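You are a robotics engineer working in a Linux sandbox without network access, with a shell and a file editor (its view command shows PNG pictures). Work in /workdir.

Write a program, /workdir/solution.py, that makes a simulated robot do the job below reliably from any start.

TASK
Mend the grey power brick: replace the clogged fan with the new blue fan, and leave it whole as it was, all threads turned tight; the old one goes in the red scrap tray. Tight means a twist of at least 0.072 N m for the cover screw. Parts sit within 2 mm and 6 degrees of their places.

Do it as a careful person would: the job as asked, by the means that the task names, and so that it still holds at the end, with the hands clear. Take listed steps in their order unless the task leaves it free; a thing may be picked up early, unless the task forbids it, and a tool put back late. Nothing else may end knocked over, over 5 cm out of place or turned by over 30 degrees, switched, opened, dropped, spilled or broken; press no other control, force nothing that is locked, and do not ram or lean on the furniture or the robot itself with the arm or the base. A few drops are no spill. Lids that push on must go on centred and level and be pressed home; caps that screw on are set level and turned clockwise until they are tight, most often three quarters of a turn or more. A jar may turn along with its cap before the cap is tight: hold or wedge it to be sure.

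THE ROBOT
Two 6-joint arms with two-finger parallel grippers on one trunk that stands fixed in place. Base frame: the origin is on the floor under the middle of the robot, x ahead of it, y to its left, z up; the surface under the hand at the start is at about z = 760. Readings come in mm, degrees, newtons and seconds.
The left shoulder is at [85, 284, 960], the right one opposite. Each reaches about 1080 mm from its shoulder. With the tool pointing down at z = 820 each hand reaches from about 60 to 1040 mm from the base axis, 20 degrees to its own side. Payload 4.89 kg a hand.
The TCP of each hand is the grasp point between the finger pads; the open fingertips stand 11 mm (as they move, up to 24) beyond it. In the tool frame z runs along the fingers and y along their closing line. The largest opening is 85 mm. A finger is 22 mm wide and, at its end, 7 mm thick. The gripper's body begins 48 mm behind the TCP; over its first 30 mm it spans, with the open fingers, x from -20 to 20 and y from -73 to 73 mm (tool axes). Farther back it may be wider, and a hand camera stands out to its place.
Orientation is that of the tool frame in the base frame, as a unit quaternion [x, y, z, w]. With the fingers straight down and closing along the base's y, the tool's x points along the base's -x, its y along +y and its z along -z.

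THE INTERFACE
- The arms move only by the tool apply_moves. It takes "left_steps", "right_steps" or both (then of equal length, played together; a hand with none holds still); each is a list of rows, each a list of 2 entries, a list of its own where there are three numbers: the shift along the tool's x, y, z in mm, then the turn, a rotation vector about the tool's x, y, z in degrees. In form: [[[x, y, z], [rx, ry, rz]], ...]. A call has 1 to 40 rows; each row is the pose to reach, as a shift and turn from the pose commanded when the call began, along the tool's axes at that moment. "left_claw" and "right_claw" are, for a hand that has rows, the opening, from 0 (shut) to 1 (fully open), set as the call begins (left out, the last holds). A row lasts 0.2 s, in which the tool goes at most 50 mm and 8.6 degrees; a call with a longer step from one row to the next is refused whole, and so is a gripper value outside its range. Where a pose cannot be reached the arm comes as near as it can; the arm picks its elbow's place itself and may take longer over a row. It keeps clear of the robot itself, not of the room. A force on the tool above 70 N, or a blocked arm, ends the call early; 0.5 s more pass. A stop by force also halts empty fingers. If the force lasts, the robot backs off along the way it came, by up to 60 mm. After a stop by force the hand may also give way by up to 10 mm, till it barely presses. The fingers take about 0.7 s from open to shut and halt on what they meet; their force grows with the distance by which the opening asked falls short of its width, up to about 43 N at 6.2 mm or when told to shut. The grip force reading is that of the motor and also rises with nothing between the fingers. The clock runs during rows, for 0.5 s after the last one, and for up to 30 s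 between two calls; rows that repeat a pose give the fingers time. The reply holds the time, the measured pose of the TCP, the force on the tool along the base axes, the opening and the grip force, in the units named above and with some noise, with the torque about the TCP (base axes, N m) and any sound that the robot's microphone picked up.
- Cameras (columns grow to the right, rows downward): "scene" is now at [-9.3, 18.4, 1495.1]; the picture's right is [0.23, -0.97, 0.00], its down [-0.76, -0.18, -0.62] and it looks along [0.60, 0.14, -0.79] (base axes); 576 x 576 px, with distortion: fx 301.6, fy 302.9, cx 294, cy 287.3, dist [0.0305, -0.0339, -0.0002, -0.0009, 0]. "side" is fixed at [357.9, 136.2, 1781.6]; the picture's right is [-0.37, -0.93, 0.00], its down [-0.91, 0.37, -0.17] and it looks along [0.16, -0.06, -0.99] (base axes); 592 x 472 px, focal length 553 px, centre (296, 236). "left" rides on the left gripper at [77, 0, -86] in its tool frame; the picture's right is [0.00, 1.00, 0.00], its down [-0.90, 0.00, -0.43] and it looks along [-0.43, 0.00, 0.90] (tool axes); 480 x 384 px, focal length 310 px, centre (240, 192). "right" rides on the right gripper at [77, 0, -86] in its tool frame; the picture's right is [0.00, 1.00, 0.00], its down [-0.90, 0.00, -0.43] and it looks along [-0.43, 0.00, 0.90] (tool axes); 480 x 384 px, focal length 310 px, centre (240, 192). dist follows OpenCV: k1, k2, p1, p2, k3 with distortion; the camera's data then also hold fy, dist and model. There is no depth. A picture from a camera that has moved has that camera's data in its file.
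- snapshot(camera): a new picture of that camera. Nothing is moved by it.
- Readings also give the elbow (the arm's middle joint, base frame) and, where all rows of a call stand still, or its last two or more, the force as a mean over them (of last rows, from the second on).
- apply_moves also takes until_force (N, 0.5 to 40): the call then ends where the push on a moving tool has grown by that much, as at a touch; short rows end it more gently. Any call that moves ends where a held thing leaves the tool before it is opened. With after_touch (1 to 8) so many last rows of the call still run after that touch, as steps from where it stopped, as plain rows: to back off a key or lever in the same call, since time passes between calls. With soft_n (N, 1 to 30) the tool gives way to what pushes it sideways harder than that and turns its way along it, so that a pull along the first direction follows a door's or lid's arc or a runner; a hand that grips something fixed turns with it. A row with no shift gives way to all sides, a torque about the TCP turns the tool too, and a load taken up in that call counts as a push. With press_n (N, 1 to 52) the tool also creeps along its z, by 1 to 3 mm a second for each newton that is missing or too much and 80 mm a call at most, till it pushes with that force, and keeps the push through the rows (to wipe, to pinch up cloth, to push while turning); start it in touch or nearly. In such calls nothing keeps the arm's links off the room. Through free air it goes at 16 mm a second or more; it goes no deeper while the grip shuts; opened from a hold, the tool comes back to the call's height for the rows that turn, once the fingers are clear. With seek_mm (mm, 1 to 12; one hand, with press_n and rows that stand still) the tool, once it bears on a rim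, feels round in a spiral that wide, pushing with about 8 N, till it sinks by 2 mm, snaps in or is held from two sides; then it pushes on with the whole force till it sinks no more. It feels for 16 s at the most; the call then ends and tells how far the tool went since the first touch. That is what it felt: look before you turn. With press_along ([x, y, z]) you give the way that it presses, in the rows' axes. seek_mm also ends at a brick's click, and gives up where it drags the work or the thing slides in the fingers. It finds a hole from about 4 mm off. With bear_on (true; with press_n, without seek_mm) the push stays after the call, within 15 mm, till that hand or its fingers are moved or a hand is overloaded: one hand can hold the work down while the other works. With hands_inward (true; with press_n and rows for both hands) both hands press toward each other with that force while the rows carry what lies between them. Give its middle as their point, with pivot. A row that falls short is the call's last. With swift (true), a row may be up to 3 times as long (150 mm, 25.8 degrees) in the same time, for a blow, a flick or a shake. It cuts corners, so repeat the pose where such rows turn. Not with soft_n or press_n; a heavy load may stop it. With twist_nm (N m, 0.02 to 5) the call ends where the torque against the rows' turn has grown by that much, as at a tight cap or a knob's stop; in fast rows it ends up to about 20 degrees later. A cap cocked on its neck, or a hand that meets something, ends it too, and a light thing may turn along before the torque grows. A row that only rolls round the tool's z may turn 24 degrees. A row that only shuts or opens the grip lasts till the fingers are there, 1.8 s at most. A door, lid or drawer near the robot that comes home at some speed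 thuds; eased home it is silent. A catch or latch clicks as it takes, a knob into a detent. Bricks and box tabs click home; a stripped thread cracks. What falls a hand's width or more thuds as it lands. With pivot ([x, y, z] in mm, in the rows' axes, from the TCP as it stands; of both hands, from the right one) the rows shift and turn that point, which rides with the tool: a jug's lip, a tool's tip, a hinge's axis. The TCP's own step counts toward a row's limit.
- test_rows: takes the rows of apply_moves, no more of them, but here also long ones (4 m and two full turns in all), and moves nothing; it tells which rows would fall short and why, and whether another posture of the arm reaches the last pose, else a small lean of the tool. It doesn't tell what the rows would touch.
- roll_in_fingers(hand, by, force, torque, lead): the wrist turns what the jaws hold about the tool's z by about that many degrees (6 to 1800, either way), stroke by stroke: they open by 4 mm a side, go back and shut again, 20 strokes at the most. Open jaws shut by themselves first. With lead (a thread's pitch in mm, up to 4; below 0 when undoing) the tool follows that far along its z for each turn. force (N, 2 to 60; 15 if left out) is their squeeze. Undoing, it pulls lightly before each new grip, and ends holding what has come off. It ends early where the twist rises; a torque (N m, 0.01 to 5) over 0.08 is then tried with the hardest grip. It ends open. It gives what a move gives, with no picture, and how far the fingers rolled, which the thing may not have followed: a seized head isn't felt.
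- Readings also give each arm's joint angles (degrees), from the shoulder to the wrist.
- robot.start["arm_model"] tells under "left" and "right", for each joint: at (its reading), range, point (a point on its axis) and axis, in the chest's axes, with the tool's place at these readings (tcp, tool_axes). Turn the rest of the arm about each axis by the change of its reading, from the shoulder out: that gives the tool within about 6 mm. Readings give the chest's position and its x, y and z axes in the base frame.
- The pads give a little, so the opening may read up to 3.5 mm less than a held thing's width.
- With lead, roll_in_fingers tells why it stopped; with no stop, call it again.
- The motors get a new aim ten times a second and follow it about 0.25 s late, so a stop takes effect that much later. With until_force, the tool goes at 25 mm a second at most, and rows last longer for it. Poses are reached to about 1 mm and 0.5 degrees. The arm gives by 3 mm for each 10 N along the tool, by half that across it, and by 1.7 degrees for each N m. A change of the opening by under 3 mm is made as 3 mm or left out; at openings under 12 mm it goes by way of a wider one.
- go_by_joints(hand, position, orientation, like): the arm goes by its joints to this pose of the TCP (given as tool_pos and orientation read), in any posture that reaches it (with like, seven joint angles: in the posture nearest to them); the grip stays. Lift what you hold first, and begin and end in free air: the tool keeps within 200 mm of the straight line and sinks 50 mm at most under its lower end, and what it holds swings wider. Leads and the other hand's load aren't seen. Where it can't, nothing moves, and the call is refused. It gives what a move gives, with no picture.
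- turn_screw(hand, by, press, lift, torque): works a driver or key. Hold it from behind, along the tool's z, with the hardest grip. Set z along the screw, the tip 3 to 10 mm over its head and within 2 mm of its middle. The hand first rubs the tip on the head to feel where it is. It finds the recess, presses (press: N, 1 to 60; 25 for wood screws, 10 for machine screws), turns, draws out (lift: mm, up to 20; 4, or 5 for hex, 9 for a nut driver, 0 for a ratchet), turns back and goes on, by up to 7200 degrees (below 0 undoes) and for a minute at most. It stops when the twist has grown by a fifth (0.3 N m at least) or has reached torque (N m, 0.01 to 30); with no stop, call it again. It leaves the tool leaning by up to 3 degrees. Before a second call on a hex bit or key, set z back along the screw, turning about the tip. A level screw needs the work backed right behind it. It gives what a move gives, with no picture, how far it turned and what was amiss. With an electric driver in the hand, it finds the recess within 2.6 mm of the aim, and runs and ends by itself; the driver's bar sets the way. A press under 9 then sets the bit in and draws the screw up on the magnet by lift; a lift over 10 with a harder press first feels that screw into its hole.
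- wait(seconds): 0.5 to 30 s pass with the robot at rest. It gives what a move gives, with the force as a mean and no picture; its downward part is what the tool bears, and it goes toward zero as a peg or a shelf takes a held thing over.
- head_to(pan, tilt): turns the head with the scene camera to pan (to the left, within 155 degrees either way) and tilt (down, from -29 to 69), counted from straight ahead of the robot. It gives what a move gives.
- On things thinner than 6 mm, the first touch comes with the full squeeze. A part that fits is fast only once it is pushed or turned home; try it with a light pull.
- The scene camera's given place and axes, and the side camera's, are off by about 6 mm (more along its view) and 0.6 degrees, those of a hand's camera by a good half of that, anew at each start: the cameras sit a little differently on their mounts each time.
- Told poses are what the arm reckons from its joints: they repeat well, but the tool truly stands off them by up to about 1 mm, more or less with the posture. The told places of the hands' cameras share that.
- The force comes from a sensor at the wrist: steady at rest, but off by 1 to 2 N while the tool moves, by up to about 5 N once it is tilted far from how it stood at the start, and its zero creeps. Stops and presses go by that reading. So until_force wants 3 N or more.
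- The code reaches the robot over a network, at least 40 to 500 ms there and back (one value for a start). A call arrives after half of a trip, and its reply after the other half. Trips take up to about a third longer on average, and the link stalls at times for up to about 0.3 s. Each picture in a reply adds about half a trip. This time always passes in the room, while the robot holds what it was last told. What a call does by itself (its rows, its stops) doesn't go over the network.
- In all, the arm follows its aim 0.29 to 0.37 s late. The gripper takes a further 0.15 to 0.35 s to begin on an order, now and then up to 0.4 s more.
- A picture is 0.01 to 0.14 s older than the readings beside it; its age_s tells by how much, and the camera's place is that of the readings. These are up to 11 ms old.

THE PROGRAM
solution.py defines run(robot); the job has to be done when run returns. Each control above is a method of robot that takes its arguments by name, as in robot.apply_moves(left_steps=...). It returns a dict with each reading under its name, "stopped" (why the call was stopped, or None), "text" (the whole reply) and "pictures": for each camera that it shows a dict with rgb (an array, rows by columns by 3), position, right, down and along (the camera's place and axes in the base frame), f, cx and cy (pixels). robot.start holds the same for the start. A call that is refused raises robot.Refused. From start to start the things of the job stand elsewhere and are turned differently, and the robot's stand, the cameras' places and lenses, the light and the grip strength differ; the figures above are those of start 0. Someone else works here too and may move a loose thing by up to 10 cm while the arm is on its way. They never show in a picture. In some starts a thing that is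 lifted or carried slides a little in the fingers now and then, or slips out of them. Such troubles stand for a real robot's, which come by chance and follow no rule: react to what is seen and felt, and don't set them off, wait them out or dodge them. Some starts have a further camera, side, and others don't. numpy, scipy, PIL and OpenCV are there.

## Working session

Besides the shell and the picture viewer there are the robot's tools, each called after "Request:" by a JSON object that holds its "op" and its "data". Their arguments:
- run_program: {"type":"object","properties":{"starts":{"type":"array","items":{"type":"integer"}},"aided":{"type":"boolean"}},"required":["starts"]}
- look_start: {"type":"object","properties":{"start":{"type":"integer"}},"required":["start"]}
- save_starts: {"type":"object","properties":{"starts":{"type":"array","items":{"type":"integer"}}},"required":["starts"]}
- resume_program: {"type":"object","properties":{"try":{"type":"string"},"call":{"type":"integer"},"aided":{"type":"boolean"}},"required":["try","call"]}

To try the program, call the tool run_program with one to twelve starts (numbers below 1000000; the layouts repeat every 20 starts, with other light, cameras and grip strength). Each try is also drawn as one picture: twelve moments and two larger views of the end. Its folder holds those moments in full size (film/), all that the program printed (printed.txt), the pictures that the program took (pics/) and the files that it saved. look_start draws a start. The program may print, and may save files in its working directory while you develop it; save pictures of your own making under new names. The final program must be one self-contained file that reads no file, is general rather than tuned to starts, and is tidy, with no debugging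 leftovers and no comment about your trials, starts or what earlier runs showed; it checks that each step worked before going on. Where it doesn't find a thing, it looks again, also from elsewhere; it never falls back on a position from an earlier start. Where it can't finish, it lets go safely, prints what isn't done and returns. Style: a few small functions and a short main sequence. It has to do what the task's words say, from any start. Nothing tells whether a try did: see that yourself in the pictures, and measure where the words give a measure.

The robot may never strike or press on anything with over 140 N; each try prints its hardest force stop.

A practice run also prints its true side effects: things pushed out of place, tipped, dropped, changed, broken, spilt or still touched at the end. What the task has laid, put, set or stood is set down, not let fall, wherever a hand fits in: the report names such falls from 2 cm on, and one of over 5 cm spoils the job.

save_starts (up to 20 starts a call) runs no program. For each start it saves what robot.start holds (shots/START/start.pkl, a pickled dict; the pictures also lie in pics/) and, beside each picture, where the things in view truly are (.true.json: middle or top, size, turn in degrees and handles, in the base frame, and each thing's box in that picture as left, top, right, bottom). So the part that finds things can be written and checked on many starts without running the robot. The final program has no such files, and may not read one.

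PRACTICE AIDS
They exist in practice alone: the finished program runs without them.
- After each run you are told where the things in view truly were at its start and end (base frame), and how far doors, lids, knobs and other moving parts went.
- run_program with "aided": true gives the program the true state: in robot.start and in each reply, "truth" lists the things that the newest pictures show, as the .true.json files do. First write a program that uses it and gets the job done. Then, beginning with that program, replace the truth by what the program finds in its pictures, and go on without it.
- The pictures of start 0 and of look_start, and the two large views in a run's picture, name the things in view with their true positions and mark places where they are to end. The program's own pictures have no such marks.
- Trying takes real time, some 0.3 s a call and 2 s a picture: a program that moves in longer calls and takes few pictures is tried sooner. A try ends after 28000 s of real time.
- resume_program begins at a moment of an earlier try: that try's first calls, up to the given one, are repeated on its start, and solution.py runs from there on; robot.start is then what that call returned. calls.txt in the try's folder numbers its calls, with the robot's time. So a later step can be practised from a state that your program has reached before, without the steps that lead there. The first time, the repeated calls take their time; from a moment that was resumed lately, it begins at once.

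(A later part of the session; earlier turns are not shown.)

```bash
cd /workdir && wc -l src/*.py && cat dev/build.sh && cat src/c_job.py
```

```text
  367 src/a_vision.py
  223 src/b_hand.py
  587 src/c_job.py
   87 src/z_dev.py
 1264 total
#!/bin/bash
# build.sh final | dev [UNTIL] [RESUME-tuple]
cd /workdir; cat src/a_vision.py src/b_hand.py src/c_job.py > solution.py
if [ "$1" = dev ]; then cat src/z_dev.py >> solution.py; echo "UNTIL='$2'; RESUME=${3:-None}" >> solution.py; fi
python -m pyflakes solution.py 2>/dev/null; python -c "import ast;ast.parse(open('solution.py').read())"; wc -l solution.py


# ---------------------------------------------------------------- finding

class Job:
    """The hands and what is known of the workplace."""

    def __init__(self, robot):
        self.robot = robot
        self.hands = left, right = Hand(robot, "left"), Hand(robot, "right")
        left.other, right.other = right, left
        self.worker = None          # the hand that does the fine work
        self.desk, self.map = DESK, None
        self.brick = self.home = None       # the pose of the brick's foot, now and at first
        self.loose = {NEW_FAN.name: None, TRAY.name: None}      # poses of what lies on the desk
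        self.fallen = {}            # where parts were last known that may lie anyhow

    def seat(self, model):
        return level(place(self.brick, model.seat), self.brick[3])

    def on_desk(self, model, pose):
        return level([*pose[:2], self.desk + model.height], pose[3])

    def hand_for(self, pose):
        """The worker if it reaches the place well, else the hand that is nearer."""
        spare = {hand: hand.spare(pose[:3] + 70 * UP) for hand in self.hands}
        return self.worker if spare.get(self.worker, 0) > 20 else max(spare, key=spare.get)


def look(hand, pose, height):
    """A picture from the long side of a part, with the TCP at that height."""
    yaw = hand.nearest(pose[3] + 90, pose, 180)
    ahead = 42 - 0.3 * (height - pose[2] - 65)
    hand.travel(hand.within_reach(np.array([*pose[:2], height]) + ahead * heading(yaw)), yaw,
                opening=85 if hand.read("opening") < 80 else None)
    return hand.picture()


def learn_mount(hand, model, top):
    """Find from several views of a part how the hand's camera sits; tells whether they agree."""
    pictures, first = [], hand.nearest(top[3], top, 90) - 90
    first -= 90 * (first > hand.ahead(top) - 90)
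    for turn, offset in ((0, (25, 0, 85)), (90, (25, 0, 85)), (180, (25, 0, 85)), (270, (25, 0, 85)),
                         (180, (45, 55, 110)), (180, (-15, -55, 110)), (180, (25, 0, 160))):
        yaw = hand.ahead(top) + np.clip(first + turn - hand.ahead(top), -160, 160)
        hand.travel(hand.within_reach(place(level(top[:3], yaw), offset)), yaw)
        pictures.append(hand.picture())
    agreement, change = calibrate(pictures, model, top)
    if agreement > 0.45:
        hand.mount = hand.mount + change
    return agreement > 0.45


def locate(hand, model, guess, unsure=False):
    """The exact pose of a part that lies level within a hand's length of the guess, or None."""
    misses = 0
    for _ in range(6):
        if unsure or misses or model is TRAY:
            score, guess = match(look(hand, guess, HIGH), model, guess, 135)
            if score < 0.42 or model is TRAY:
                return guess if score > 0.42 else None
        pose = measure(look(hand, guess, guess[2] + 65), model, guess)
        if pose is None:
            misses += 1
            if misses + unsure > 1:
                return None
            continue
        near = apart(pose, guess) < 15 and abs(wrap(pose[3] - guess[3], model.period)) < 20
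        guess, unsure, misses = level([*pose[:2], guess[2]], pose[3]), False, 0
        if not hand.mount.any():
            learn_mount(hand, model, guess)
        elif near:
            return guess
    return None


def views(job):
    """Wide pictures of the desk, from ever new places."""
    start = job.robot.start
    yield start["pictures"]["scene"]
    pan, tilt = start["head pan, tilt"]
    for share, turn in ((0.35, 0), (0, 30), (-0.3, -30)):
        job.robot.head_to(pan=pan + turn, tilt=tilt)
        for hand in job.hands:
            own, other = (np.array([*start[f"{h.side}_tool_pos"][:2], HIGH]) for h in (hand, hand.other))
            spot = own + share * (other - own)
            spot = hand.within_reach(spot + 100 * heading(hand.ahead(spot)))
            hand.travel(spot, hand.ahead(spot), opening=85)
            yield hand.picture()
            yield job.robot.snapshot(camera="scene")["pictures"]["scene"]


def search(job, model):
    """The hand that has found the part somewhere on the desk, and its pose."""
    for picture in views(job):
        for guess in likenesses(picture, model, job.on_desk(model, level([500, 0, 0], 0))):
            hand = job.hand_for(guess)
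            pose = locate(hand, model, guess, unsure=True) if hand.spare(guess[:3]) > -80 else None
            if pose is not None:
                return hand, pose
    raise Trouble(f"the {model.name} is not to be seen")


def find(job, model, hand=None):
    """The hand that looks at a loose part, and its pose; it is looked for first where it was last."""
    pose = guess = job.loose.get(model.name)
    if guess is not None:
        hand = hand if hand and hand.spare(guess[:3] + 70 * UP) > 20 else job.hand_for(guess)
        pose = locate(hand, model, guess)
    if pose is None:
        hand, pose = search(job, model)
    job.loose[model.name] = pose
    job.map.mark(model, pose, bare=False)
    return hand, pose


def look_at_brick(job, model, hand=None):
    """Measure anew where the brick stands, by its cover or by its open case."""
    pose = locate(hand or job.worker, model, job.seat(model))
    if pose is None:
        pose = search(job, model)[1]
    if apart(pose, job.brick) > 10:
        job.map.mark(BRICK, job.brick, bare=True)
    job.brick = level([*pose[:2], job.desk], job.brick[3] + wrap(pose[3] - job.brick[3], model.period))
    job.map.mark(BRICK, job.brick, bare=False)


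def survey(job):
    """Find the brick, choose the hand that faces away from its fan's end and map the desk round it."""
    hand, top = search(job, BRICK)
    top = read_way_round(hand.picture(), BRICK, top)
    job.brick = job.home = level([*top[:2], job.desk], top[3])
    job.worker = job.hands[int(heading(top[3])[1] > 0)]
    hand, pictures = job.hand_for(top), []
    yaw = hand.ahead(top)
    for offset in ((0, 0), (90, 160), (-130, 160), (-130, -160), (90, -160)):
        spot = hand.within_reach(place(level([*top[:2], HIGH], yaw), (*offset, 0)))
        hand.travel(spot, hand.ahead(spot))
        pictures.append(hand.picture())
    job.map = DeskMap(pictures, job.brick[:3])


def get_bearings(job):
    """Feel the brick's height, and set the worker's camera right for this place."""
    hand = job.worker
    for _ in range(3):
        look_at_brick(job, BRICK)
        top = job.seat(BRICK)
        hand.travel(top[:3] + 45 * UP, hand.yaw, opening=0)
        job.desk += hand.feel_down(top[2] + finger_length(0) - 2) - 2
        job.brick[2], top[2] = job.desk, job.desk + BRICK.height
        hand.release(85, 30)
        if learn_mount(hand, BRICK, top):
            return
    raise Trouble("the views of the brick do not agree")


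# ---------------------------------------------------------------- carrying

CARRY = 48                  # loads are carried just high enough to clear the open brick
HOVER = 15                  # the cover is let go this far over its seat: held, it jolts as its screws take
END_GRIP, END_LEAN = (79, 0, 26), -30       # where the second hand holds the case, and its lean


def free_spot(job, model, hands):
    """A roomy pose on the desk, near the brick but off the holding hand's way, that the hands reach."""
    points = job.map.points
    along, across, _ = np.moveaxis(local(job.brick, points), -1, 0)
    merit = -apart(points, job.brick)
    merit[(along > 0) & (along < 130 + model.size[0] / 2) & (abs(across) < 70 + model.size[0] / 2)] -= 1000
    for hand in hands:
        merit[hand.spare(points + 90 * UP) < 35 + 4 * abs(hand.pitch)] -= 3000
    merits = {turn: merit + 12 * np.minimum(job.map.room_round(model, job.brick[3] + turn), 42) - abs(turn) / 2
              for turn in (0, 30, -30, 60, -60, 90)}
    turn = max(merits, key=lambda t: merits[t].max())
    spot = job.map.best(merits[turn])
    if job.map.room(spot).min() < model.size[1] / 2 + 10:
        raise Trouble(f"there is no room for the {model.name}")
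    return job.on_desk(model, level(spot, job.brick[3] + turn))


def lift(job, hand):
    hand.raise_load(job.desk + CARRY + hand.load.height)


def put_aside(job, hand, next_hand=None):
    """Set the load down on bare desk."""
    model = hand.load
    for tries_left in (2, 1, 0):
        spot = free_spot(job, model, (hand, next_hand or hand))
        gap = hand.feel_down(hand.carry(spot), beyond=15)
        job.map.mark(model, spot, bare=False)
        if gap < 12 or not tries_left:
            break
        lift(job, hand)
    job.loose[model.name] = job.on_desk(model, hand.load_pose())
    hand.release(model.size[1] + 14)


def drag_clear(job, hand, model, pose):
    """Slide a part by its top to where the fingers get round it."""
    room = job.map.room_round(model, pose[3])
    shift = (job.map.best(6 * np.minimum(room, 24) - apart(job.map.points, pose)) - pose[:3]) * [1, 1, 0]
    hand.travel(pose[:3] + 65 * UP, hand.nearest(pose[3] + 90, pose, 180), opening=24)
    if hand.feel_down(pose[2] + finger_length(24)) > -3:
        hand.move(hand.aim + shift, pace=(4, 8), press_n=6)
    hand.release(24, 60)
    job.loose[model.name] = job.on_desk(model, level(pose[:3] + shift, pose[3]))


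def push_flat(hand, model, pose):
    """Push a part by its raised side off what it leans on."""
    side = np.sign(pose[5])
    uphill = side * heading(pose[3] + 90)
    spot = place(pose, (0, side * model.size[1] / 2, -model.height / 2)) + 11 * uphill
    hand.travel(spot + 65 * UP, hand.nearest(pose[3] + 90, pose, 180), opening=24)
    hand.feel_down(spot[2] + finger_length(24), beyond=0)
    hand.move(hand.aim - 50 * uphill, pace=(4, 8), until_force=15)
    hand.release(24, 60)


def pick_up(job, model, hand, goal):
    """Lift a part off the desk, if possible so that this hand can bring it to the goal as it lies."""
    taker, pose = find(job, model, hand)
    if model in (NEW_FAN, COVER):
        pose = read_way_round(taker.picture(), model, pose)
    job.map.mark(model, pose, bare=True)
    job.map.mark(BRICK, job.brick, bare=False)

    def merit(turn):
        fingers = place(level(pose[:3], pose[3] + turn), [(0, side * (model.size[1] / 2 + 9), 0) for side in (1, -1)])
        strains = [taker.strain(end[3] + turn, end) for end in (pose, goal)]
        return strains[0] < 170, min(job.map.room(fingers).min(), 11), turn % 180 == 0, -max(strains)
    turn = max(range(0, 360, min(model.period, 180)), key=merit)
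    if merit(turn)[1] < 6:
        return drag_clear(job, taker, model, pose)
    if not taker.grip(model, pose, taker.nearest(pose[3] + turn, pose)):
        job.fallen[model.name] = job.loose.pop(model.name)
        return None
    del job.loose[model.name]
    lift(job, taker)
    return taker


def take_out(job, model):
    """Lift a part out of the brick; the other hand holds the case while the hood is pulled off its clips."""
    hand, holder = job.worker, job.worker.other
    look_at_brick(job, BRICK if model is COVER else CASE)
    seat, end = job.seat(model), place(job.brick, END_GRIP)
    if model is HOOD:
        gripped = (holder.grip(CASE, job.seat(CASE), holder.nearest(seat[3] + 180, end), end, END_LEAN)
                   and hand.grip(model, seat, hand.nearest(seat[3], seat), place(job.brick, (26, 0, 60)), -15))
    else:
        gripped = hand.grip(model, seat, hand.nearest(seat[3], seat, 180))
    try:
        if gripped:
            risen = hand.raise_load(job.desk + CARRY + model.height + 9 * (model is HOOD), pace=2)
            if risen and hand.tare - hand.force < 4:      # the case has not come along
                return hand
            hand.feel_down(seat[2] - hand.hold[2] + HOVER * (model is COVER))
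            hand.release(model.size[1] + 14)
    finally:
        if holder.load:
            holder.release(72, 120)
    job.fallen[model.name] = seat
    return None


def rescue(job, model):
    """See how a fallen part lies, and lift it unless it lies flat on the desk or in its seat."""
    last, seat = job.fallen.pop(model.name), job.seat(model)
    hand = job.hand_for(last)
    for aside in (0, 55, -55):
        guess = job.on_desk(model, last + [*aside * heading(last[3] + 90), 0, 0, 0])
        if (pose := match_askew(look(hand, guess, job.desk + 150), model, guess)) is not None:
            break
    if pose is None:
        if apart(last, seat) > 40:
            job.loose[model.name] = job.on_desk(model, last)
    elif pose[2] < job.desk + model.height + 3 and abs(pose[4:]).max() < 5:
        job.loose[model.name] = job.on_desk(model, pose)
        if apart(pose, last) < 3:       # it has not moved, so the fingers may have had no room
            drag_clear(job, hand, model, job.loose[model.name])
    elif apart(pose, seat) < (12 if model is COVER else 3):
        if model is COVER:              # its screws will have caught their threads
            undo_screws(job, turns=[5])
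    elif abs(pose[5]) > 22:             # it would tip over between the fingers
        push_flat(hand, model, pose)
        job.fallen[model.name] = pose
    elif hand.grip(model, pose, hand.nearest(pose[3], pose, 180)):
        hand.raise_load(max(job.desk + CARRY + model.height, pose[2] + 25))
        return hand
    else:
        drag_clear(job, hand, model, pose)
        job.fallen[model.name] = job.loose.pop(model.name)
    return None


def put_in_tray(job, hand):
    """Set the load on the tray's floor and see that it lies there."""
    model, tray = hand.load, job.loose[TRAY.name]
    yaw = hand.nearest(tray[3] + 90, tray, 180) + hand.hold[3]
    if not -2.5 < hand.feel_down(hand.carry(level([*tray[:2], job.desk + 4 + model.height], yaw))) < 10:
        lift(job, hand)
        return False
    job.fallen[model.name] = pose = hand.load_pose()
    hand.release(model.size[1] + 14)
    return (abs(local(find(job, TRAY, hand)[1], pose[:3])[:2]) < (34, 22)).all()


def measure_load(hand, picture):
    """The load's pose, if it is seen to sit level and at its depth in the fingers."""
    model, expected = hand.load, hand.load_pose()
    agreement, pose = best_of(refine(picture, model, first, tilt=3, spans=(3.5, 1.8, 0.9))
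                              for first in (expected, match(picture, model, expected, 10, 8)[1]))
    if agreement < 0.45:
        return None
    hand.note_load(model, pose)
    return pose if abs(pose[4:]).max() < 2.5 and abs(pose[2] - expected[2]) < 2 else None


def put_on_seat(job, hand):
    """Set the load on its seat in the brick; tells whether it sits there."""
    model, seat = hand.load, job.seat(hand.load)
    awkward = abs(wrap(hand.hold[3], 180)) > 20 or hand.strain(seat[3] - hand.hold[3], seat) > 168
    if awkward or measure_load(hand, hand.picture()) is None:
        return False
    hand.carry(seat)
    picture = hand.picture()
    if model is not COVER and refine(picture, CASE, job.seat(CASE), spans=(1.8, 0.9))[0] < 0.25:
        return False
    pose = measure_load(hand, picture)
    if pose is None and model is not HOOD:
        return False
    if model is COVER:
        hand.line_up(pose, level(seat[:3] + HOVER * UP, seat[3]), [(*corner, -15) for corner in SCREWS])
    elif not work_in(hand, hand.carry(seat)):
        lift(job, hand)
        return False
    if model is HOOD:       # its clips take with its end against the fan
        hand.move(hand.aim - 2.5 * heading(seat[3]), pace=(0.8, 8))
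    job.fallen[model.name] = seat
    hand.release(model.size[1] + 14)
    return {NEW_FAN.name: fan_sits, HOOD.name: press_hood, COVER.name: cover_sits}[model.name](job)


def work_in(hand, z):
    """Feel the load into its seat; tells whether it has sunk to that height."""
    gap = hand.feel_down(z)
    for size in (0.7, 1.2, 1.7, 1.0):
        if 1.5 < gap < 9:
            hand.wiggle(size * (0.25 if hand.load is HOOD else 1), size)
            gap = hand.position[2] - z
    return abs(gap) < 2.5


def fan_sits(job):
    seat = job.seat(NEW_FAN)
    agreement, pose = refine(look(job.worker, seat, seat[2] + 65), NEW_FAN, seat, spans=(3.5, 1.8, 0.9))
    look_at_brick(job, CASE)
    off = local(job.seat(NEW_FAN), pose[:3])
    return agreement > 0.4 and np.hypot(*off[:2]) < 2 and off[2] < 3


def cover_sits(job):
    """See whether all corners of the cover are down."""
    look_at_brick(job, BRICK)
    seat = job.seat(COVER)
    agreement, pose = refine(job.worker.picture(), COVER, seat, tilt=3, spans=(3.5, 1.8, 0.9))
    return agreement > 0.4 and max(place(pose, (*corner, 0))[2] for corner in SCREWS) < seat[2] + 1.5


def press_hood(job):
    """Press two corners of the hood with the fingertips till its clips snap."""
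    hand, seat = job.worker, job.seat(HOOD)
    hand.move(seat[:3] + 40 * UP, hand.yaw - np.copysign(45, hand.yaw - hand.ahead(seat)), opening=36)
    hand.feel_down(seat[2] + finger_length(36))
    for force in (24, 33, 42, 52):
        if "snap" not in hand.heard:
            hand.send([np.zeros((2, 3))] * 8, hand.aim, press_n=force)
    hand.release(36, 60)
    return "snap" in hand.heard


def try_transfer(job, model, target):
    """Take a part from the desk or the brick and bring it on; tells whether it has reached its target."""
    hand, goal, loose = job.worker, job.seat(model), model.name in job.loose
    if target is TRAY:
        hand, goal = find(job, TRAY)
    elif target is CASE and loose:
        look_at_brick(job, CASE)
    taker = pick_up(job, model, hand, goal) if loose else take_out(job, model)
    hand.heard = ""
    if taker is hand and target is TRAY and put_in_tray(job, hand):
        return True
    if taker is hand and target is CASE and loose and put_on_seat(job, hand):
        return True
    if taker and taker.load:
        put_aside(job, taker, hand)
        return target is None
    return False


def transfer(job, model, target=None):
    """Bring a part from wherever it is to the case, the tray or else bare desk.

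    It goes by way of the desk where one grip does not do, and is fetched again if it slips.
    """
    for _ in range(12):
        try:
            if model.name in job.fallen:
                if taker := rescue(job, model):
                    put_aside(job, taker, job.worker)
            elif try_transfer(job, model, target):
                job.fallen.pop(model.name, None)
                return
        except Slipped as slip:
            job.fallen[model.name] = slip.args[0]
    raise Trouble(f"the {model.name} could not be put in place")


def shift_brick(job, goal):
    """Move the whole brick, just off the desk."""
    for _ in range(5):
        hand = job.hand_for(job.brick)
        look_at_brick(job, BRICK, hand)
        if apart(job.brick, goal) < 7 and abs(wrap(job.brick[3] - goal[3])) < 4:
            return
        top = job.seat(BRICK)
        with suppress(Slipped):
            if hand.grip(BRICK, top, hand.nearest(top[3], top, 180)):
                job.map.mark(BRICK, job.brick, bare=True)
                hand.raise_load(top[2] + 7)
                hand.feel_down(hand.carry(job.on_desk(BRICK, goal)))
                job.brick = level([*hand.load_pose()[:2], job.desk], goal[3])
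        hand.release(76, 65)
    raise Trouble("the brick could not be moved")


# ---------------------------------------------------------------- screws

PITCH = 0.7


class Screw:
    """A screw of the cover between the worker's fingertips; way is 1 to tighten it and -1 to undo it."""

    def __init__(self, job, corner, way):
        self.job, self.hand, self.corner, self.way = job, job.worker, corner, way
        self.spot = self.approach()

    def approach(self):
        """Set the open fingertips on the cover, round the head; gives the TCP's place."""
        for _ in range(3):
            look_at_brick(self.job, BRICK)
            spot = place(self.job.seat(BRICK), (*self.corner, finger_length(15)))
            self.hand.travel(spot + 14 * UP, self.hand.ahead(spot) + 165 * self.way, opening=15)
            gap = self.hand.feel_down(spot[2])
            if -2.5 < gap < 5:
                return spot + gap * UP
            self.let_go()
        raise Trouble("the fingers do not get round a screw")

    def let_go(self):
        self.hand.release(15, 25)

    def held(self):
        return 4 < self.hand.read("opening") < 12

    def stroke(self, by, pace, gap=0.5, **options):
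        """Grip the head anew, by gap over the cover, and turn it; tells whether the twist stopped it."""
        self.hand.move(self.spot + gap * UP, self.hand.ahead(self.spot) + 165 * self.way, opening=15)
        stopped = self.hand.roll(by * self.way, PITCH * by * self.way / 360, pace, **options)
        if not self.held():
            self.let_go()
            self.spot = self.approach()
        return stopped and self.held()

    def comes_up(self):
        """Tell by a light pull whether the screw is out of its thread."""
        hand, spot = self.hand, self.hand.aim
        hand.move(spot + 2.5 * UP)
        pulling, held = hand.force, self.held()
        hand.move(spot)
        hand.open(15)
        return held and hand.force - pulling < 1.4


def undo_screw(job, corner, turns):
    """Turn a screw back by these angles, then by short strokes till it is out of its thread."""
    screw = Screw(job, corner, -1)
    for by in turns:
        screw.stroke(by, 24)
    for _ in range(18):
        if screw.comes_up():
            return screw.let_go()
        screw.stroke(80, 6, twist_nm=0.06)
    raise Trouble("a screw does not come undone")


def tighten_screw(job, corner):
    """Run a screw down, slowly near its seat, till it stands a good twist; then nip it up."""
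    screw = Screw(job, corner, 1)
    for _ in range(4):
        screw.stroke(330, 24, gap=1.3, twist_nm=0.07)       # the thread draws the fingers down
    for _ in range(18):
        if screw.stroke(110, 3, twist_nm=0.06) and screw.stroke(25, 1, twist_nm=0.085):
            for _ in range(3):      # the pads may slip before the twist is reached
                if screw.stroke(45, 3, twist_nm=0.15):
                    break
            return screw.let_go()
    raise Trouble("a screw does not get tight")


# ---------------------------------------------------------------- the job

def make_room(job):
    """Move the brick, as little as will do, to where both hands can work on it."""
    def spare(feet):
        def at(point):
            return feet + place(level([0, 0, 0], job.brick[3]), point)
        reaches = [job.worker.spare(at((*corner, 72))) for corner in SCREWS]
        return np.min(reaches + [job.worker.other.spare(at(END_GRIP), job.brick[3] + 180, END_LEAN)], 0)
    if spare(job.brick[:3]) < 12:
        job.map.mark(BRICK, job.brick, bare=True)
        merit = (10 * np.minimum(spare(job.map.points), 18) - apart(job.map.points, job.brick)
                 + 4 * np.minimum(job.map.room_round(BRICK, job.brick[3]), 22))
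        shift_brick(job, level(job.map.best(merit), job.brick[3]))


def undo_screws(job, turns=(330,) * 5):
    for corner in SCREWS:
        undo_screw(job, corner, turns)


def open_up(job):
    transfer(job, COVER)
    transfer(job, HOOD)


def scrap_old_fan(job):
    transfer(job, OLD_FAN, TRAY)


def fit_new_fan(job):
    transfer(job, NEW_FAN, CASE)


def close_up(job):
    transfer(job, HOOD, CASE)
    transfer(job, COVER, CASE)


def tighten_screws(job):
    for corner in SCREWS:
        tighten_screw(job, corner)


def put_brick_back(job):
    if apart(job.brick, job.home) > 15 or abs(wrap(job.brick[3] - job.home[3])) > 10:
        shift_brick(job, job.home)


def clear_hands(job):
    """Set down whatever is held, let go and rise."""
    for hand in job.hands:
        with suppress(Slipped, job.robot.Refused):
            if hand.load:
                hand.feel_down(job.desk + hand.load.height - hand.hold[2])
            if hand.aim[2] < HIGH - 20:
                hand.release(min(hand.read("opening") + 14, 85), 40)
                hand.move(hand.within_reach(np.array([*hand.aim[:2], HIGH])))


STEPS = [survey, make_room, get_bearings, undo_screws, open_up, scrap_old_fan, fit_new_fan, close_up,
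         tighten_screws, put_brick_back]


def run(robot):
    job, to_do = Job(robot), list(STEPS)
    try:
        while to_do:
            to_do[0](job)
            del to_do[0]
    except (Trouble, Slipped, robot.Refused) as trouble:
        print(f"Stopped because {trouble}. Not done:", ", ".join(s.__name__.replace("_", " ") for s in to_do))
    clear_hands(job)
```

```bash
cd /workdir && cat src/a_vision.py
```

```text
"""Replace the clogged fan of the grey power brick. Lengths are in mm, angles in degrees.

A part's pose is [x, y, z, yaw, pitch, roll] of the middle of its top face.
"""
from collections import namedtuple
from contextlib import suppress
from itertools import product

import cv2
import numpy as np
from scipy.optimize import least_squares
from scipy.spatial.transform import Rotation

# ---------------------------------------------------------------- the parts

# A rounded rectangle on a part's top. Its edge is "flat" (seen from all sides), "rim" or "hole"
# (true only where the wall below it faces away from the camera) or None (too vague to measure).
Patch = namedtuple("Patch", "colour half corner edge at", defaults=(None, (0, 0)))
# period: the turn after which it looks alike; depth: how far below its top the fingertips grip;
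# seat: where its top belongs, from the middle of the brick's foot, with x toward the fan's end;
# text: an inked and a blank patch that tell which way round it lies.
Model = namedtuple("Model", "name size height period patches depth seat text", defaults=(None,) * 3)

WOOD, GREY, PAPER = (140, 60, 8), (112, 114, 116), (178, 175, 162)
DARK, BLACK = (38, 38, 38), (14, 14, 16)
SCREWS = [(76, 20), (-76, -20), (76, -20), (-76, 20)]


def disc(colour, radius, edge=None, at=(0, 0)):
    return Patch(colour, (radius, radius), radius, edge, at)


def fan_model(name, frame, blades):
    holes = [disc(BLACK, 1.9, "flat", at) for at in product((16, -16), repeat=2)]
    patches = [Patch(frame, (20, 20), 3, "rim"), disc(blades, 17.5), disc(PAPER, 7.85, "flat"), *holes]
    text = Patch(BLACK, (4.5, 1), 0, at=(0, 2)), Patch(PAPER, (2.5, 0.5), 0, at=(0, 5.3))
    return Model(name, (40, 40), 10, 90, patches, 8.7, (35.5, 0, 40), text)


COVER = Model("cover", (170, 58), 21, 180, [
    Patch(GREY, (85, 29), 4, "rim"), Patch(PAPER, (48, 20), 0, "flat"), Patch((140, 138, 130), (44, 16), 0)],
    10, (0, 0, 48), (Patch(BLACK, (16, 4), 0, at=(-27, 13)), Patch(PAPER, (7, 4), 0, at=(0, 13))))
BRICK = COVER._replace(name="power brick", height=48, depth=40)
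CASE = Model("open case", (170, 58), 29.7, 360, [
    Patch(GREY, (85, 29), 4, "rim"), Patch((35, 38, 35), (82, 26), 1.5, "flat"),
    Patch((140, 115, 30), (11, 14), 2, at=(-8, 0)), disc(PAPER, 7, at=(-40, -8)),
    *[disc(GREY, 5.3, "flat", at) for at in SCREWS], *[disc(BLACK, 2.5, "flat", at) for at in SCREWS]],
    seat=(0, 0, 29.7))
HOOD = Model("fan hood", (78, 45), 8.5, 360, [
    Patch(DARK, (9, 15), 0, "rim", (-30, 0)), Patch(DARK, (22.9, 22.6), 1.5, "rim"),
    disc((100, 42, 8), 15.8, "hole")], 6.5, (36.3, 0, 44.6))
OLD_FAN = fan_model("clogged fan", (45, 42, 38), (62, 52, 42))
NEW_FAN = fan_model("new fan", (28, 55, 118), (105, 105, 110))
TRAY = Model("scrap tray", (110, 85), 22, 180, [Patch((118, 37, 34), (55, 42.5), 6)])


# ---------------------------------------------------------------- seeing

def wrap(angle, period=360):
    return (angle + period / 2) % period - period / 2


def heading(yaw):
    return np.array([np.cos(np.radians(yaw)), np.sin(np.radians(yaw)), 0.0])


def attitude(pose):
    return Rotation.from_euler("ZYX", pose[3:], degrees=True)


def place(pose, points):
    """Base-frame places of points given in a part's own frame."""
    return pose[:3] + np.asarray(points, float) @ attitude(pose).as_matrix().T


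def local(pose, points):
    """Base-frame points in a part's own frame."""
    return (points - pose[:3]) @ attitude(pose).as_matrix()


def level(position, yaw):
    return np.array([*position, yaw, 0, 0], float)


def apart(a, b):
    """The distance on the desk's plane."""
    return np.hypot(a[..., 0] - b[..., 0], a[..., 1] - b[..., 1])


def best_of(fits):
    return max(fits, key=lambda fit: fit[0])


def project(picture, points):
    offset = points - picture["position"]
    depth = np.maximum(offset @ picture["along"], 1.0)
    x, y = offset @ picture["right"] / depth, offset @ picture["down"] / depth
    if "dist" in picture:
        k1, k2, p1, p2, k3 = picture["dist"]
        r2 = np.minimum(x * x + y * y, 2.2)
        gain = 1 + r2 * (k1 + r2 * (k2 + r2 * k3))
        x, y = (x * gain + 2 * p1 * x * y + p2 * (r2 + 2 * x * x),
                y * gain + p1 * (r2 + 2 * y * y) + 2 * p2 * x * y)
    return np.stack([picture["cx"] + picture["f"] * x,
                     picture["cy"] + picture.get("fy", picture["f"]) * y], -1)


def remount(picture, mount):
    """The picture with its camera shifted and turned by mount, along the camera's own axes."""
    axes = np.column_stack([picture["right"], picture["down"], picture["along"]])
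    right, down, along = (axes @ Rotation.from_rotvec(mount[3:], degrees=True).as_matrix()).T
    return dict(picture, position=picture["position"] + axes @ mount[:3],
                right=right, down=down, along=along)


def colours(picture, points):
    """The colours seen at these points; mid grey outside the picture."""
    pixels = project(picture, points).astype(np.float32)
    return cv2.remap(np.float32(picture["rgb"]), pixels[..., 0], pixels[..., 1], cv2.INTER_CUBIC,
                     borderValue=(70, 60, 50)).clip(0, 255)


def grid(half_x, half_y, step):
    nx, ny = round(half_x / step), round(half_y / step)
    x, y = np.meshgrid(np.arange(-nx, nx + 1) * step, np.arange(-ny, ny + 1) * step)
    return np.stack([x, y, np.zeros(x.shape)], -1)


def features(rgb):
    """Two tints and a brightness that depend little on the light."""
    red, green, blue = np.moveaxis(np.asarray(rgb, np.float32), -1, 0)
    total = red + green + blue + 20
    return np.stack([(red - blue) / total, 1.6 * (green - blue) / total - 0.4 * (red - blue) / total,
                     0.45 * np.log(total)], -1)


def inside(patch, points):
    """How deep the points lie inside the patch."""
    q = np.abs(points[..., :2] - patch.at) - patch.half + patch.corner
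    return patch.corner - np.linalg.norm(np.maximum(q, 0), axis=-1) - np.minimum(q.max(-1), 0)


def paint(model, points, blur):
    rgb = np.zeros(points.shape) + WOOD
    for patch in model.patches:
        rgb += (patch.colour - rgb) * np.clip(0.5 + inside(patch, points) / blur, 0, 1)[..., None]
    return rgb


def match(picture, model, around, radius, swing=180):
    """The best likeness of the model within radius and swing of a pose: (score, pose)."""
    step = model.size[1] / 30 + np.linalg.norm(around[:3] - picture["position"]) / picture["f"] / 2
    half = np.array(model.size) / 2 + 4 + model.size[1] / 13
    pattern = features(paint(model, grid(*half, step), 2 * step))
    tint = pattern.mean((0, 1))
    pattern -= tint
    reach = radius + np.hypot(*half)
    view = features(colours(picture, around[:3] + grid(reach, reach, step)))
    size = 2 * np.round((half + radius) / step).astype(int) + 1
    rows, columns = pattern.shape[:2]
    swing, turn = min(swing, model.period / 2), min(np.degrees(1.6 * step / half.max()), 11)
    best = (-1.0, around)
    for yaw in around[3] + np.linspace(-swing, swing, 2 * int(np.ceil(swing / turn)) + 1):
        axes = np.column_stack([heading(yaw), heading(yaw + 90)])[:2]
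        warp = np.column_stack([axes, len(view) // 2 - axes @ (size // 2)])
        turned = cv2.warpAffine(view, warp, tuple(size), flags=cv2.INTER_LINEAR | cv2.WARP_INVERSE_MAP,
                                borderMode=cv2.BORDER_REPLICATE)
        shared = cv2.matchTemplate(turned, pattern, cv2.TM_CCORR) / (rows * columns)
        mean, square = (cv2.blur(a, (columns, rows))[rows // 2:-(rows // 2), columns // 2:-(columns // 2)]
                        for a in (turned, turned ** 2))
        spread = (square - mean ** 2).sum(-1) + (pattern ** 2).sum(-1).mean()
        score = 2 * shared / (spread + ((mean - tint)[..., :2] ** 2).sum(-1))
        _, top, _, where = cv2.minMaxLoc(score)
        if top > best[0]:
            shift = axes @ (np.array(where) - np.array(score.shape[::-1]) // 2) * step
            best = (top, level([*(around[:2] + shift), around[2]], yaw))
    return best


def outline(model):
    """Points along the model's edges, with normals, colour steps and the side their wall faces."""
    points, normals, walls = [], [], []
    for patch in model.patches:
        if patch.edge is None:
            continue
        straight = np.array(patch.half) - patch.corner
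        arc = int(np.ceil(patch.corner * 1.5)) if patch.corner == min(patch.half) else 0
        for side in range(4):
            out, along = heading(90 * side), heading(90 * side + 90)
            middle, length = np.array([*patch.at, 0]), straight[(side + 1) % 2]
            spots = [(out * patch.half[side % 2] + along * t, out)
                     for t in np.arange(1 - length, length, 2.0)]
            spots += [(heading(a) * patch.corner, heading(a))
                      for a in 90 * (side + np.arange(arc) / max(arc, 1))]
            points += [middle + spot for spot, _ in spots]
            normals += [normal for _, normal in spots]
            walls += [{"flat": 0, "rim": 1, "hole": -1}[patch.edge]] * len(spots)
    points, normals, walls = np.array(points), np.array(normals), np.array(walls)
    steps = paint(model, points + 0.7 * normals, 0.1) - paint(model, points - 0.7 * normals, 0.1)
    contrast = np.linalg.norm(steps, axis=1)
    keep = contrast > 25
    return points[keep], normals[keep], steps[keep] / contrast[keep, None], walls[keep]


def trace(picture, model, pose, span):
    """Find the model's edges within span of where the pose puts them.

    Gives the model's points, their pixels, the directions across the edges there (toward the
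    brighter side) and the number of points that were looked for.
    """
    points, normals, steps, walls = outline(model)
    spots, across = place(pose, points), attitude(pose).apply(normals)
    rays = spots - picture["position"]
    away = (across * rays).sum(1) / np.linalg.norm(rays, axis=1)
    pixels = project(picture, spots)
    keep = (walls * away >= -0.01) & (pixels > 3).all(1)
    keep &= (pixels < np.array(picture["rgb"].shape[1::-1]) - 4).all(1)
    if keep.sum() < 12:
        return points[:0], pixels[:0], pixels[:0], len(points)
    points, spots, across, steps, pixels = (a[keep] for a in (points, spots, across, steps, pixels))
    pace = np.median(np.linalg.norm(rays, axis=1)) / picture["f"] / 2
    offsets = np.arange(-np.ceil(span / pace) - 2, np.ceil(span / pace) + 3) * pace
    profile = (colours(picture, spots[:, None] + offsets[:, None] * across[:, None]) * steps[:, None]).sum(-1)
    slope = cv2.GaussianBlur(np.gradient(profile, axis=1), (0, 0), 1.2, sigmaY=0.01)
    peak = (slope * (1 - 0.4 * (offsets / offsets[-1]) ** 2))[:, 1:-1].argmax(1) + 1
    before, top, after = (slope[np.arange(len(slope)), peak + i] for i in (-1, 0, 1))
    shift = offsets[peak] + pace * np.clip(0.5 * (after - before) / (2 * top - before - after + 1e-6), -1, 1)
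    tangent = project(picture, spots + np.cross([0, 0, 0.1], across)) - pixels
    facing = tangent[:, ::-1] * [1, -1] / np.linalg.norm(tangent, axis=1)[:, None]
    facing *= np.where(steps.sum(1) > 0, 1, -1)[:, None]
    found = (top > 1.5) & (top >= np.maximum(before, after))
    return points[found], project(picture, spots + shift[:, None] * across)[found], facing[found], keep.sum()


def misfit(picture, edges, pose, bleed):
    """Pixels between traced and modelled edges; bright areas may bleed over dark ones."""
    points, pixels, facing, _ = edges
    return ((project(picture, place(pose, points)) - pixels) * facing).sum(1) - bleed


def refine(picture, model, pose, lift=3.0, tilt=0.0, spans=(7, 7, 3.5, 1.8, 0.9)):
    """Fit the pose to the edges; its height may give by about lift, its level by about tilt.

    Gives the share of the edges that agree, and the pose.
    """
    give = np.array([30, 30, lift, 30, tilt + 1e-3, tilt + 1e-3, 0.3])
    change = np.zeros(7)
    for span in spans:
        edges = trace(picture, model, pose + (change * give)[:6], span)
        if len(edges[0]) < 12:
            return 0.0, pose

        def errors(c):
            return np.append(misfit(picture, edges, pose + (c * give)[:6], c[6] * give[6]), 0.5 * c)
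        change = least_squares(errors, change, loss="cauchy", f_scale=0.5 * span, x_scale="jac").x
    return (np.abs(errors(change)[:-7]) < 0.7).sum() / edges[3], pose + (change * give)[:6]


def measure(picture, model, guess, radius=30, swing=180):
    """The exact pose of a level part near the guess, or None; the camera may sit off along its view."""
    fits = []
    for rise in (0, 8, -8):
        score, pose = match(picture, model, guess + [0, 0, rise, 0, 0, 0], radius, swing)
        agreement, pose = refine(picture, model, pose)
        if min(score, agreement) > 0.3 and score + agreement > 0.9 and abs(pose[2] - guess[2]) < 16:
            fits.append((agreement, pose))
            if agreement > 0.7:
                break
    return best_of(fits)[1] if fits else None


def calibrate(pictures, model, pose):
    """The mount that makes one hand's pictures of a part agree best: (agreement, mount)."""
    traced = []
    for picture in pictures:
        own = measure(picture, model, pose, 18, 4)
        own = refine(picture, model, pose if own is None else own, tilt=0.5, spans=(1.8, 0.9))[1]
        traced.append(trace(picture, model, own, 0.9))

    def errors(c):
        moved = pose + [c[6], c[7], 0, c[8], 0, 0]
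        return np.concatenate([misfit(remount(picture, c[:6]), edges, moved, c[9])
                               for picture, edges in zip(pictures, traced)] + [c[:3] / 10, c[3:6]])
    change = np.zeros(10)
    for scale in (5, 0.4):
        change = least_squares(errors, change, loss="cauchy", f_scale=scale).x
    return (np.abs(errors(change)[:-6]) < 0.7).sum() / sum(edges[3] for edges in traced), change[:6]


def read_way_round(picture, model, pose):
    """The pose turned so that the part's print reads along its x."""
    def ink(turned):
        inked, blank = (colours(picture, place(turned, grid(*patch.half, 0.5) + [*patch.at, 0])).mean()
                        for patch in model.text)
        return inked / blank
    return min((level(pose[:3], pose[3] + turn) for turn in range(0, 360, model.period)), key=ink)


def has_tint(picture, model, pose):
    """Tell whether what lies at the pose has the part's colour."""
    points = grid(*np.array(model.size) / 2, 2)
    points = points[None, inside(model.patches[0], points) > 1]
    difference = features(colours(picture, place(pose, points))) - features(paint(model, points, 1))
    return np.linalg.norm(difference[..., :2].mean((0, 1))) < 0.12


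def match_askew(picture, model, guess):
    """The pose of a part that may lie tilted and higher than the guess, or None."""
    fits = []
    for rise in range(0, 50, 12):
        pose = match(picture, model, level(guess[:3] + [0, 0, rise], guess[3]), 80, 50)[1]
        fits += [refine(picture, model, pose + [0, 0, 0, 0, *tilts], lift=10, tilt=10, spans=(5, 2.5, 1.2))
                 for tilts in ((0, 0), (18, 0), (-18, 0), (0, 22), (0, -22))]
    fits.sort(key=lambda fit: -fit[0])
    agreement, pose = best_of(refine(picture, model, pose, 10, 10, (3.5, 1.8, 0.9)) for _, pose in fits[:6])
    return pose if agreement > 0.6 and has_tint(picture, model, pose) else None


def likenesses(picture, model, around):
    """The two places in a wide picture that look most like the model, as far as they do."""
    picture = dict(picture, rgb=picture["rgb"].copy())
    for _ in range(2):
        score, pose = match(picture, model, around, 750)
        if score < 0.48:
            return
        yield pose
        cover = project(picture, place(pose, grid(*np.array(model.size) * 0.6, 4))).reshape(-1, 2)
        cv2.fillConvexPoly(picture["rgb"], cv2.convexHull(np.int32(cover)), WOOD)


class DeskMap:
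    """Where the desk is bare, from the hand's pictures; each spot is taken from the steepest view."""
    STEP = 4

    def __init__(self, pictures, middle):
        self.points = middle + grid(440, 440, self.STEP)
        self.bare = np.zeros(self.points.shape[:2], bool)
        nearest = np.full(self.bare.shape, np.inf)
        for picture in pictures:
            smooth = dict(picture, rgb=cv2.GaussianBlur(picture["rgb"], (0, 0), 1.5))
            red, green, blue = np.moveaxis(colours(smooth, self.points), -1, 0)
            warmth = red - blue
            wood = (warmth > 0.55 * (red + blue + 10)) & (abs(green - blue - 0.4 * warmth) < 0.24 * warmth)
            column, row = np.moveaxis(project(picture, self.points) - [picture["cx"], picture["cy"]], -1, 0)
            clear_of_fingers = (abs(column) < 235) & (abs(row) < 188) & ((row < 40) | (abs(column) < 80))
            distance = np.where(clear_of_fingers, apart(self.points, picture["position"]), np.inf)
            self.bare, nearest = np.where(distance < nearest, wood, self.bare), np.minimum(distance, nearest)

    def mark(self, model, pose, bare):
        """Note that a part has left this pose, or has come to lie there."""
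        within = abs(local(pose, self.points)[..., :2]) < np.array(model.size) / 2 + (10 if bare else 0)
        self.bare[within.all(-1)] = bare

    def room(self, points):
        """How far these points are from anything on the desk and from its edge."""
        distance = cv2.distanceTransform(np.uint8(self.bare), cv2.DIST_L2, 5) * self.STEP
        cells = np.float32(np.atleast_2d(points)[..., :2] - self.points[0, 0, :2]) / self.STEP
        return cv2.remap(distance, cells[..., 0], cells[..., 1], cv2.INTER_LINEAR)

    def room_round(self, model, yaw):
        """The room that would be left round a part, for each spot of the map."""
        length, width = model.size
        spine = np.linspace(-0.5, 0.5, 5) * (length - width)
        return np.min([self.room(self.points + t * heading(yaw)) for t in spine], 0) - width / 2

    def best(self, merit):
        return self.points.reshape(-1, 3)[merit.argmax()]
```

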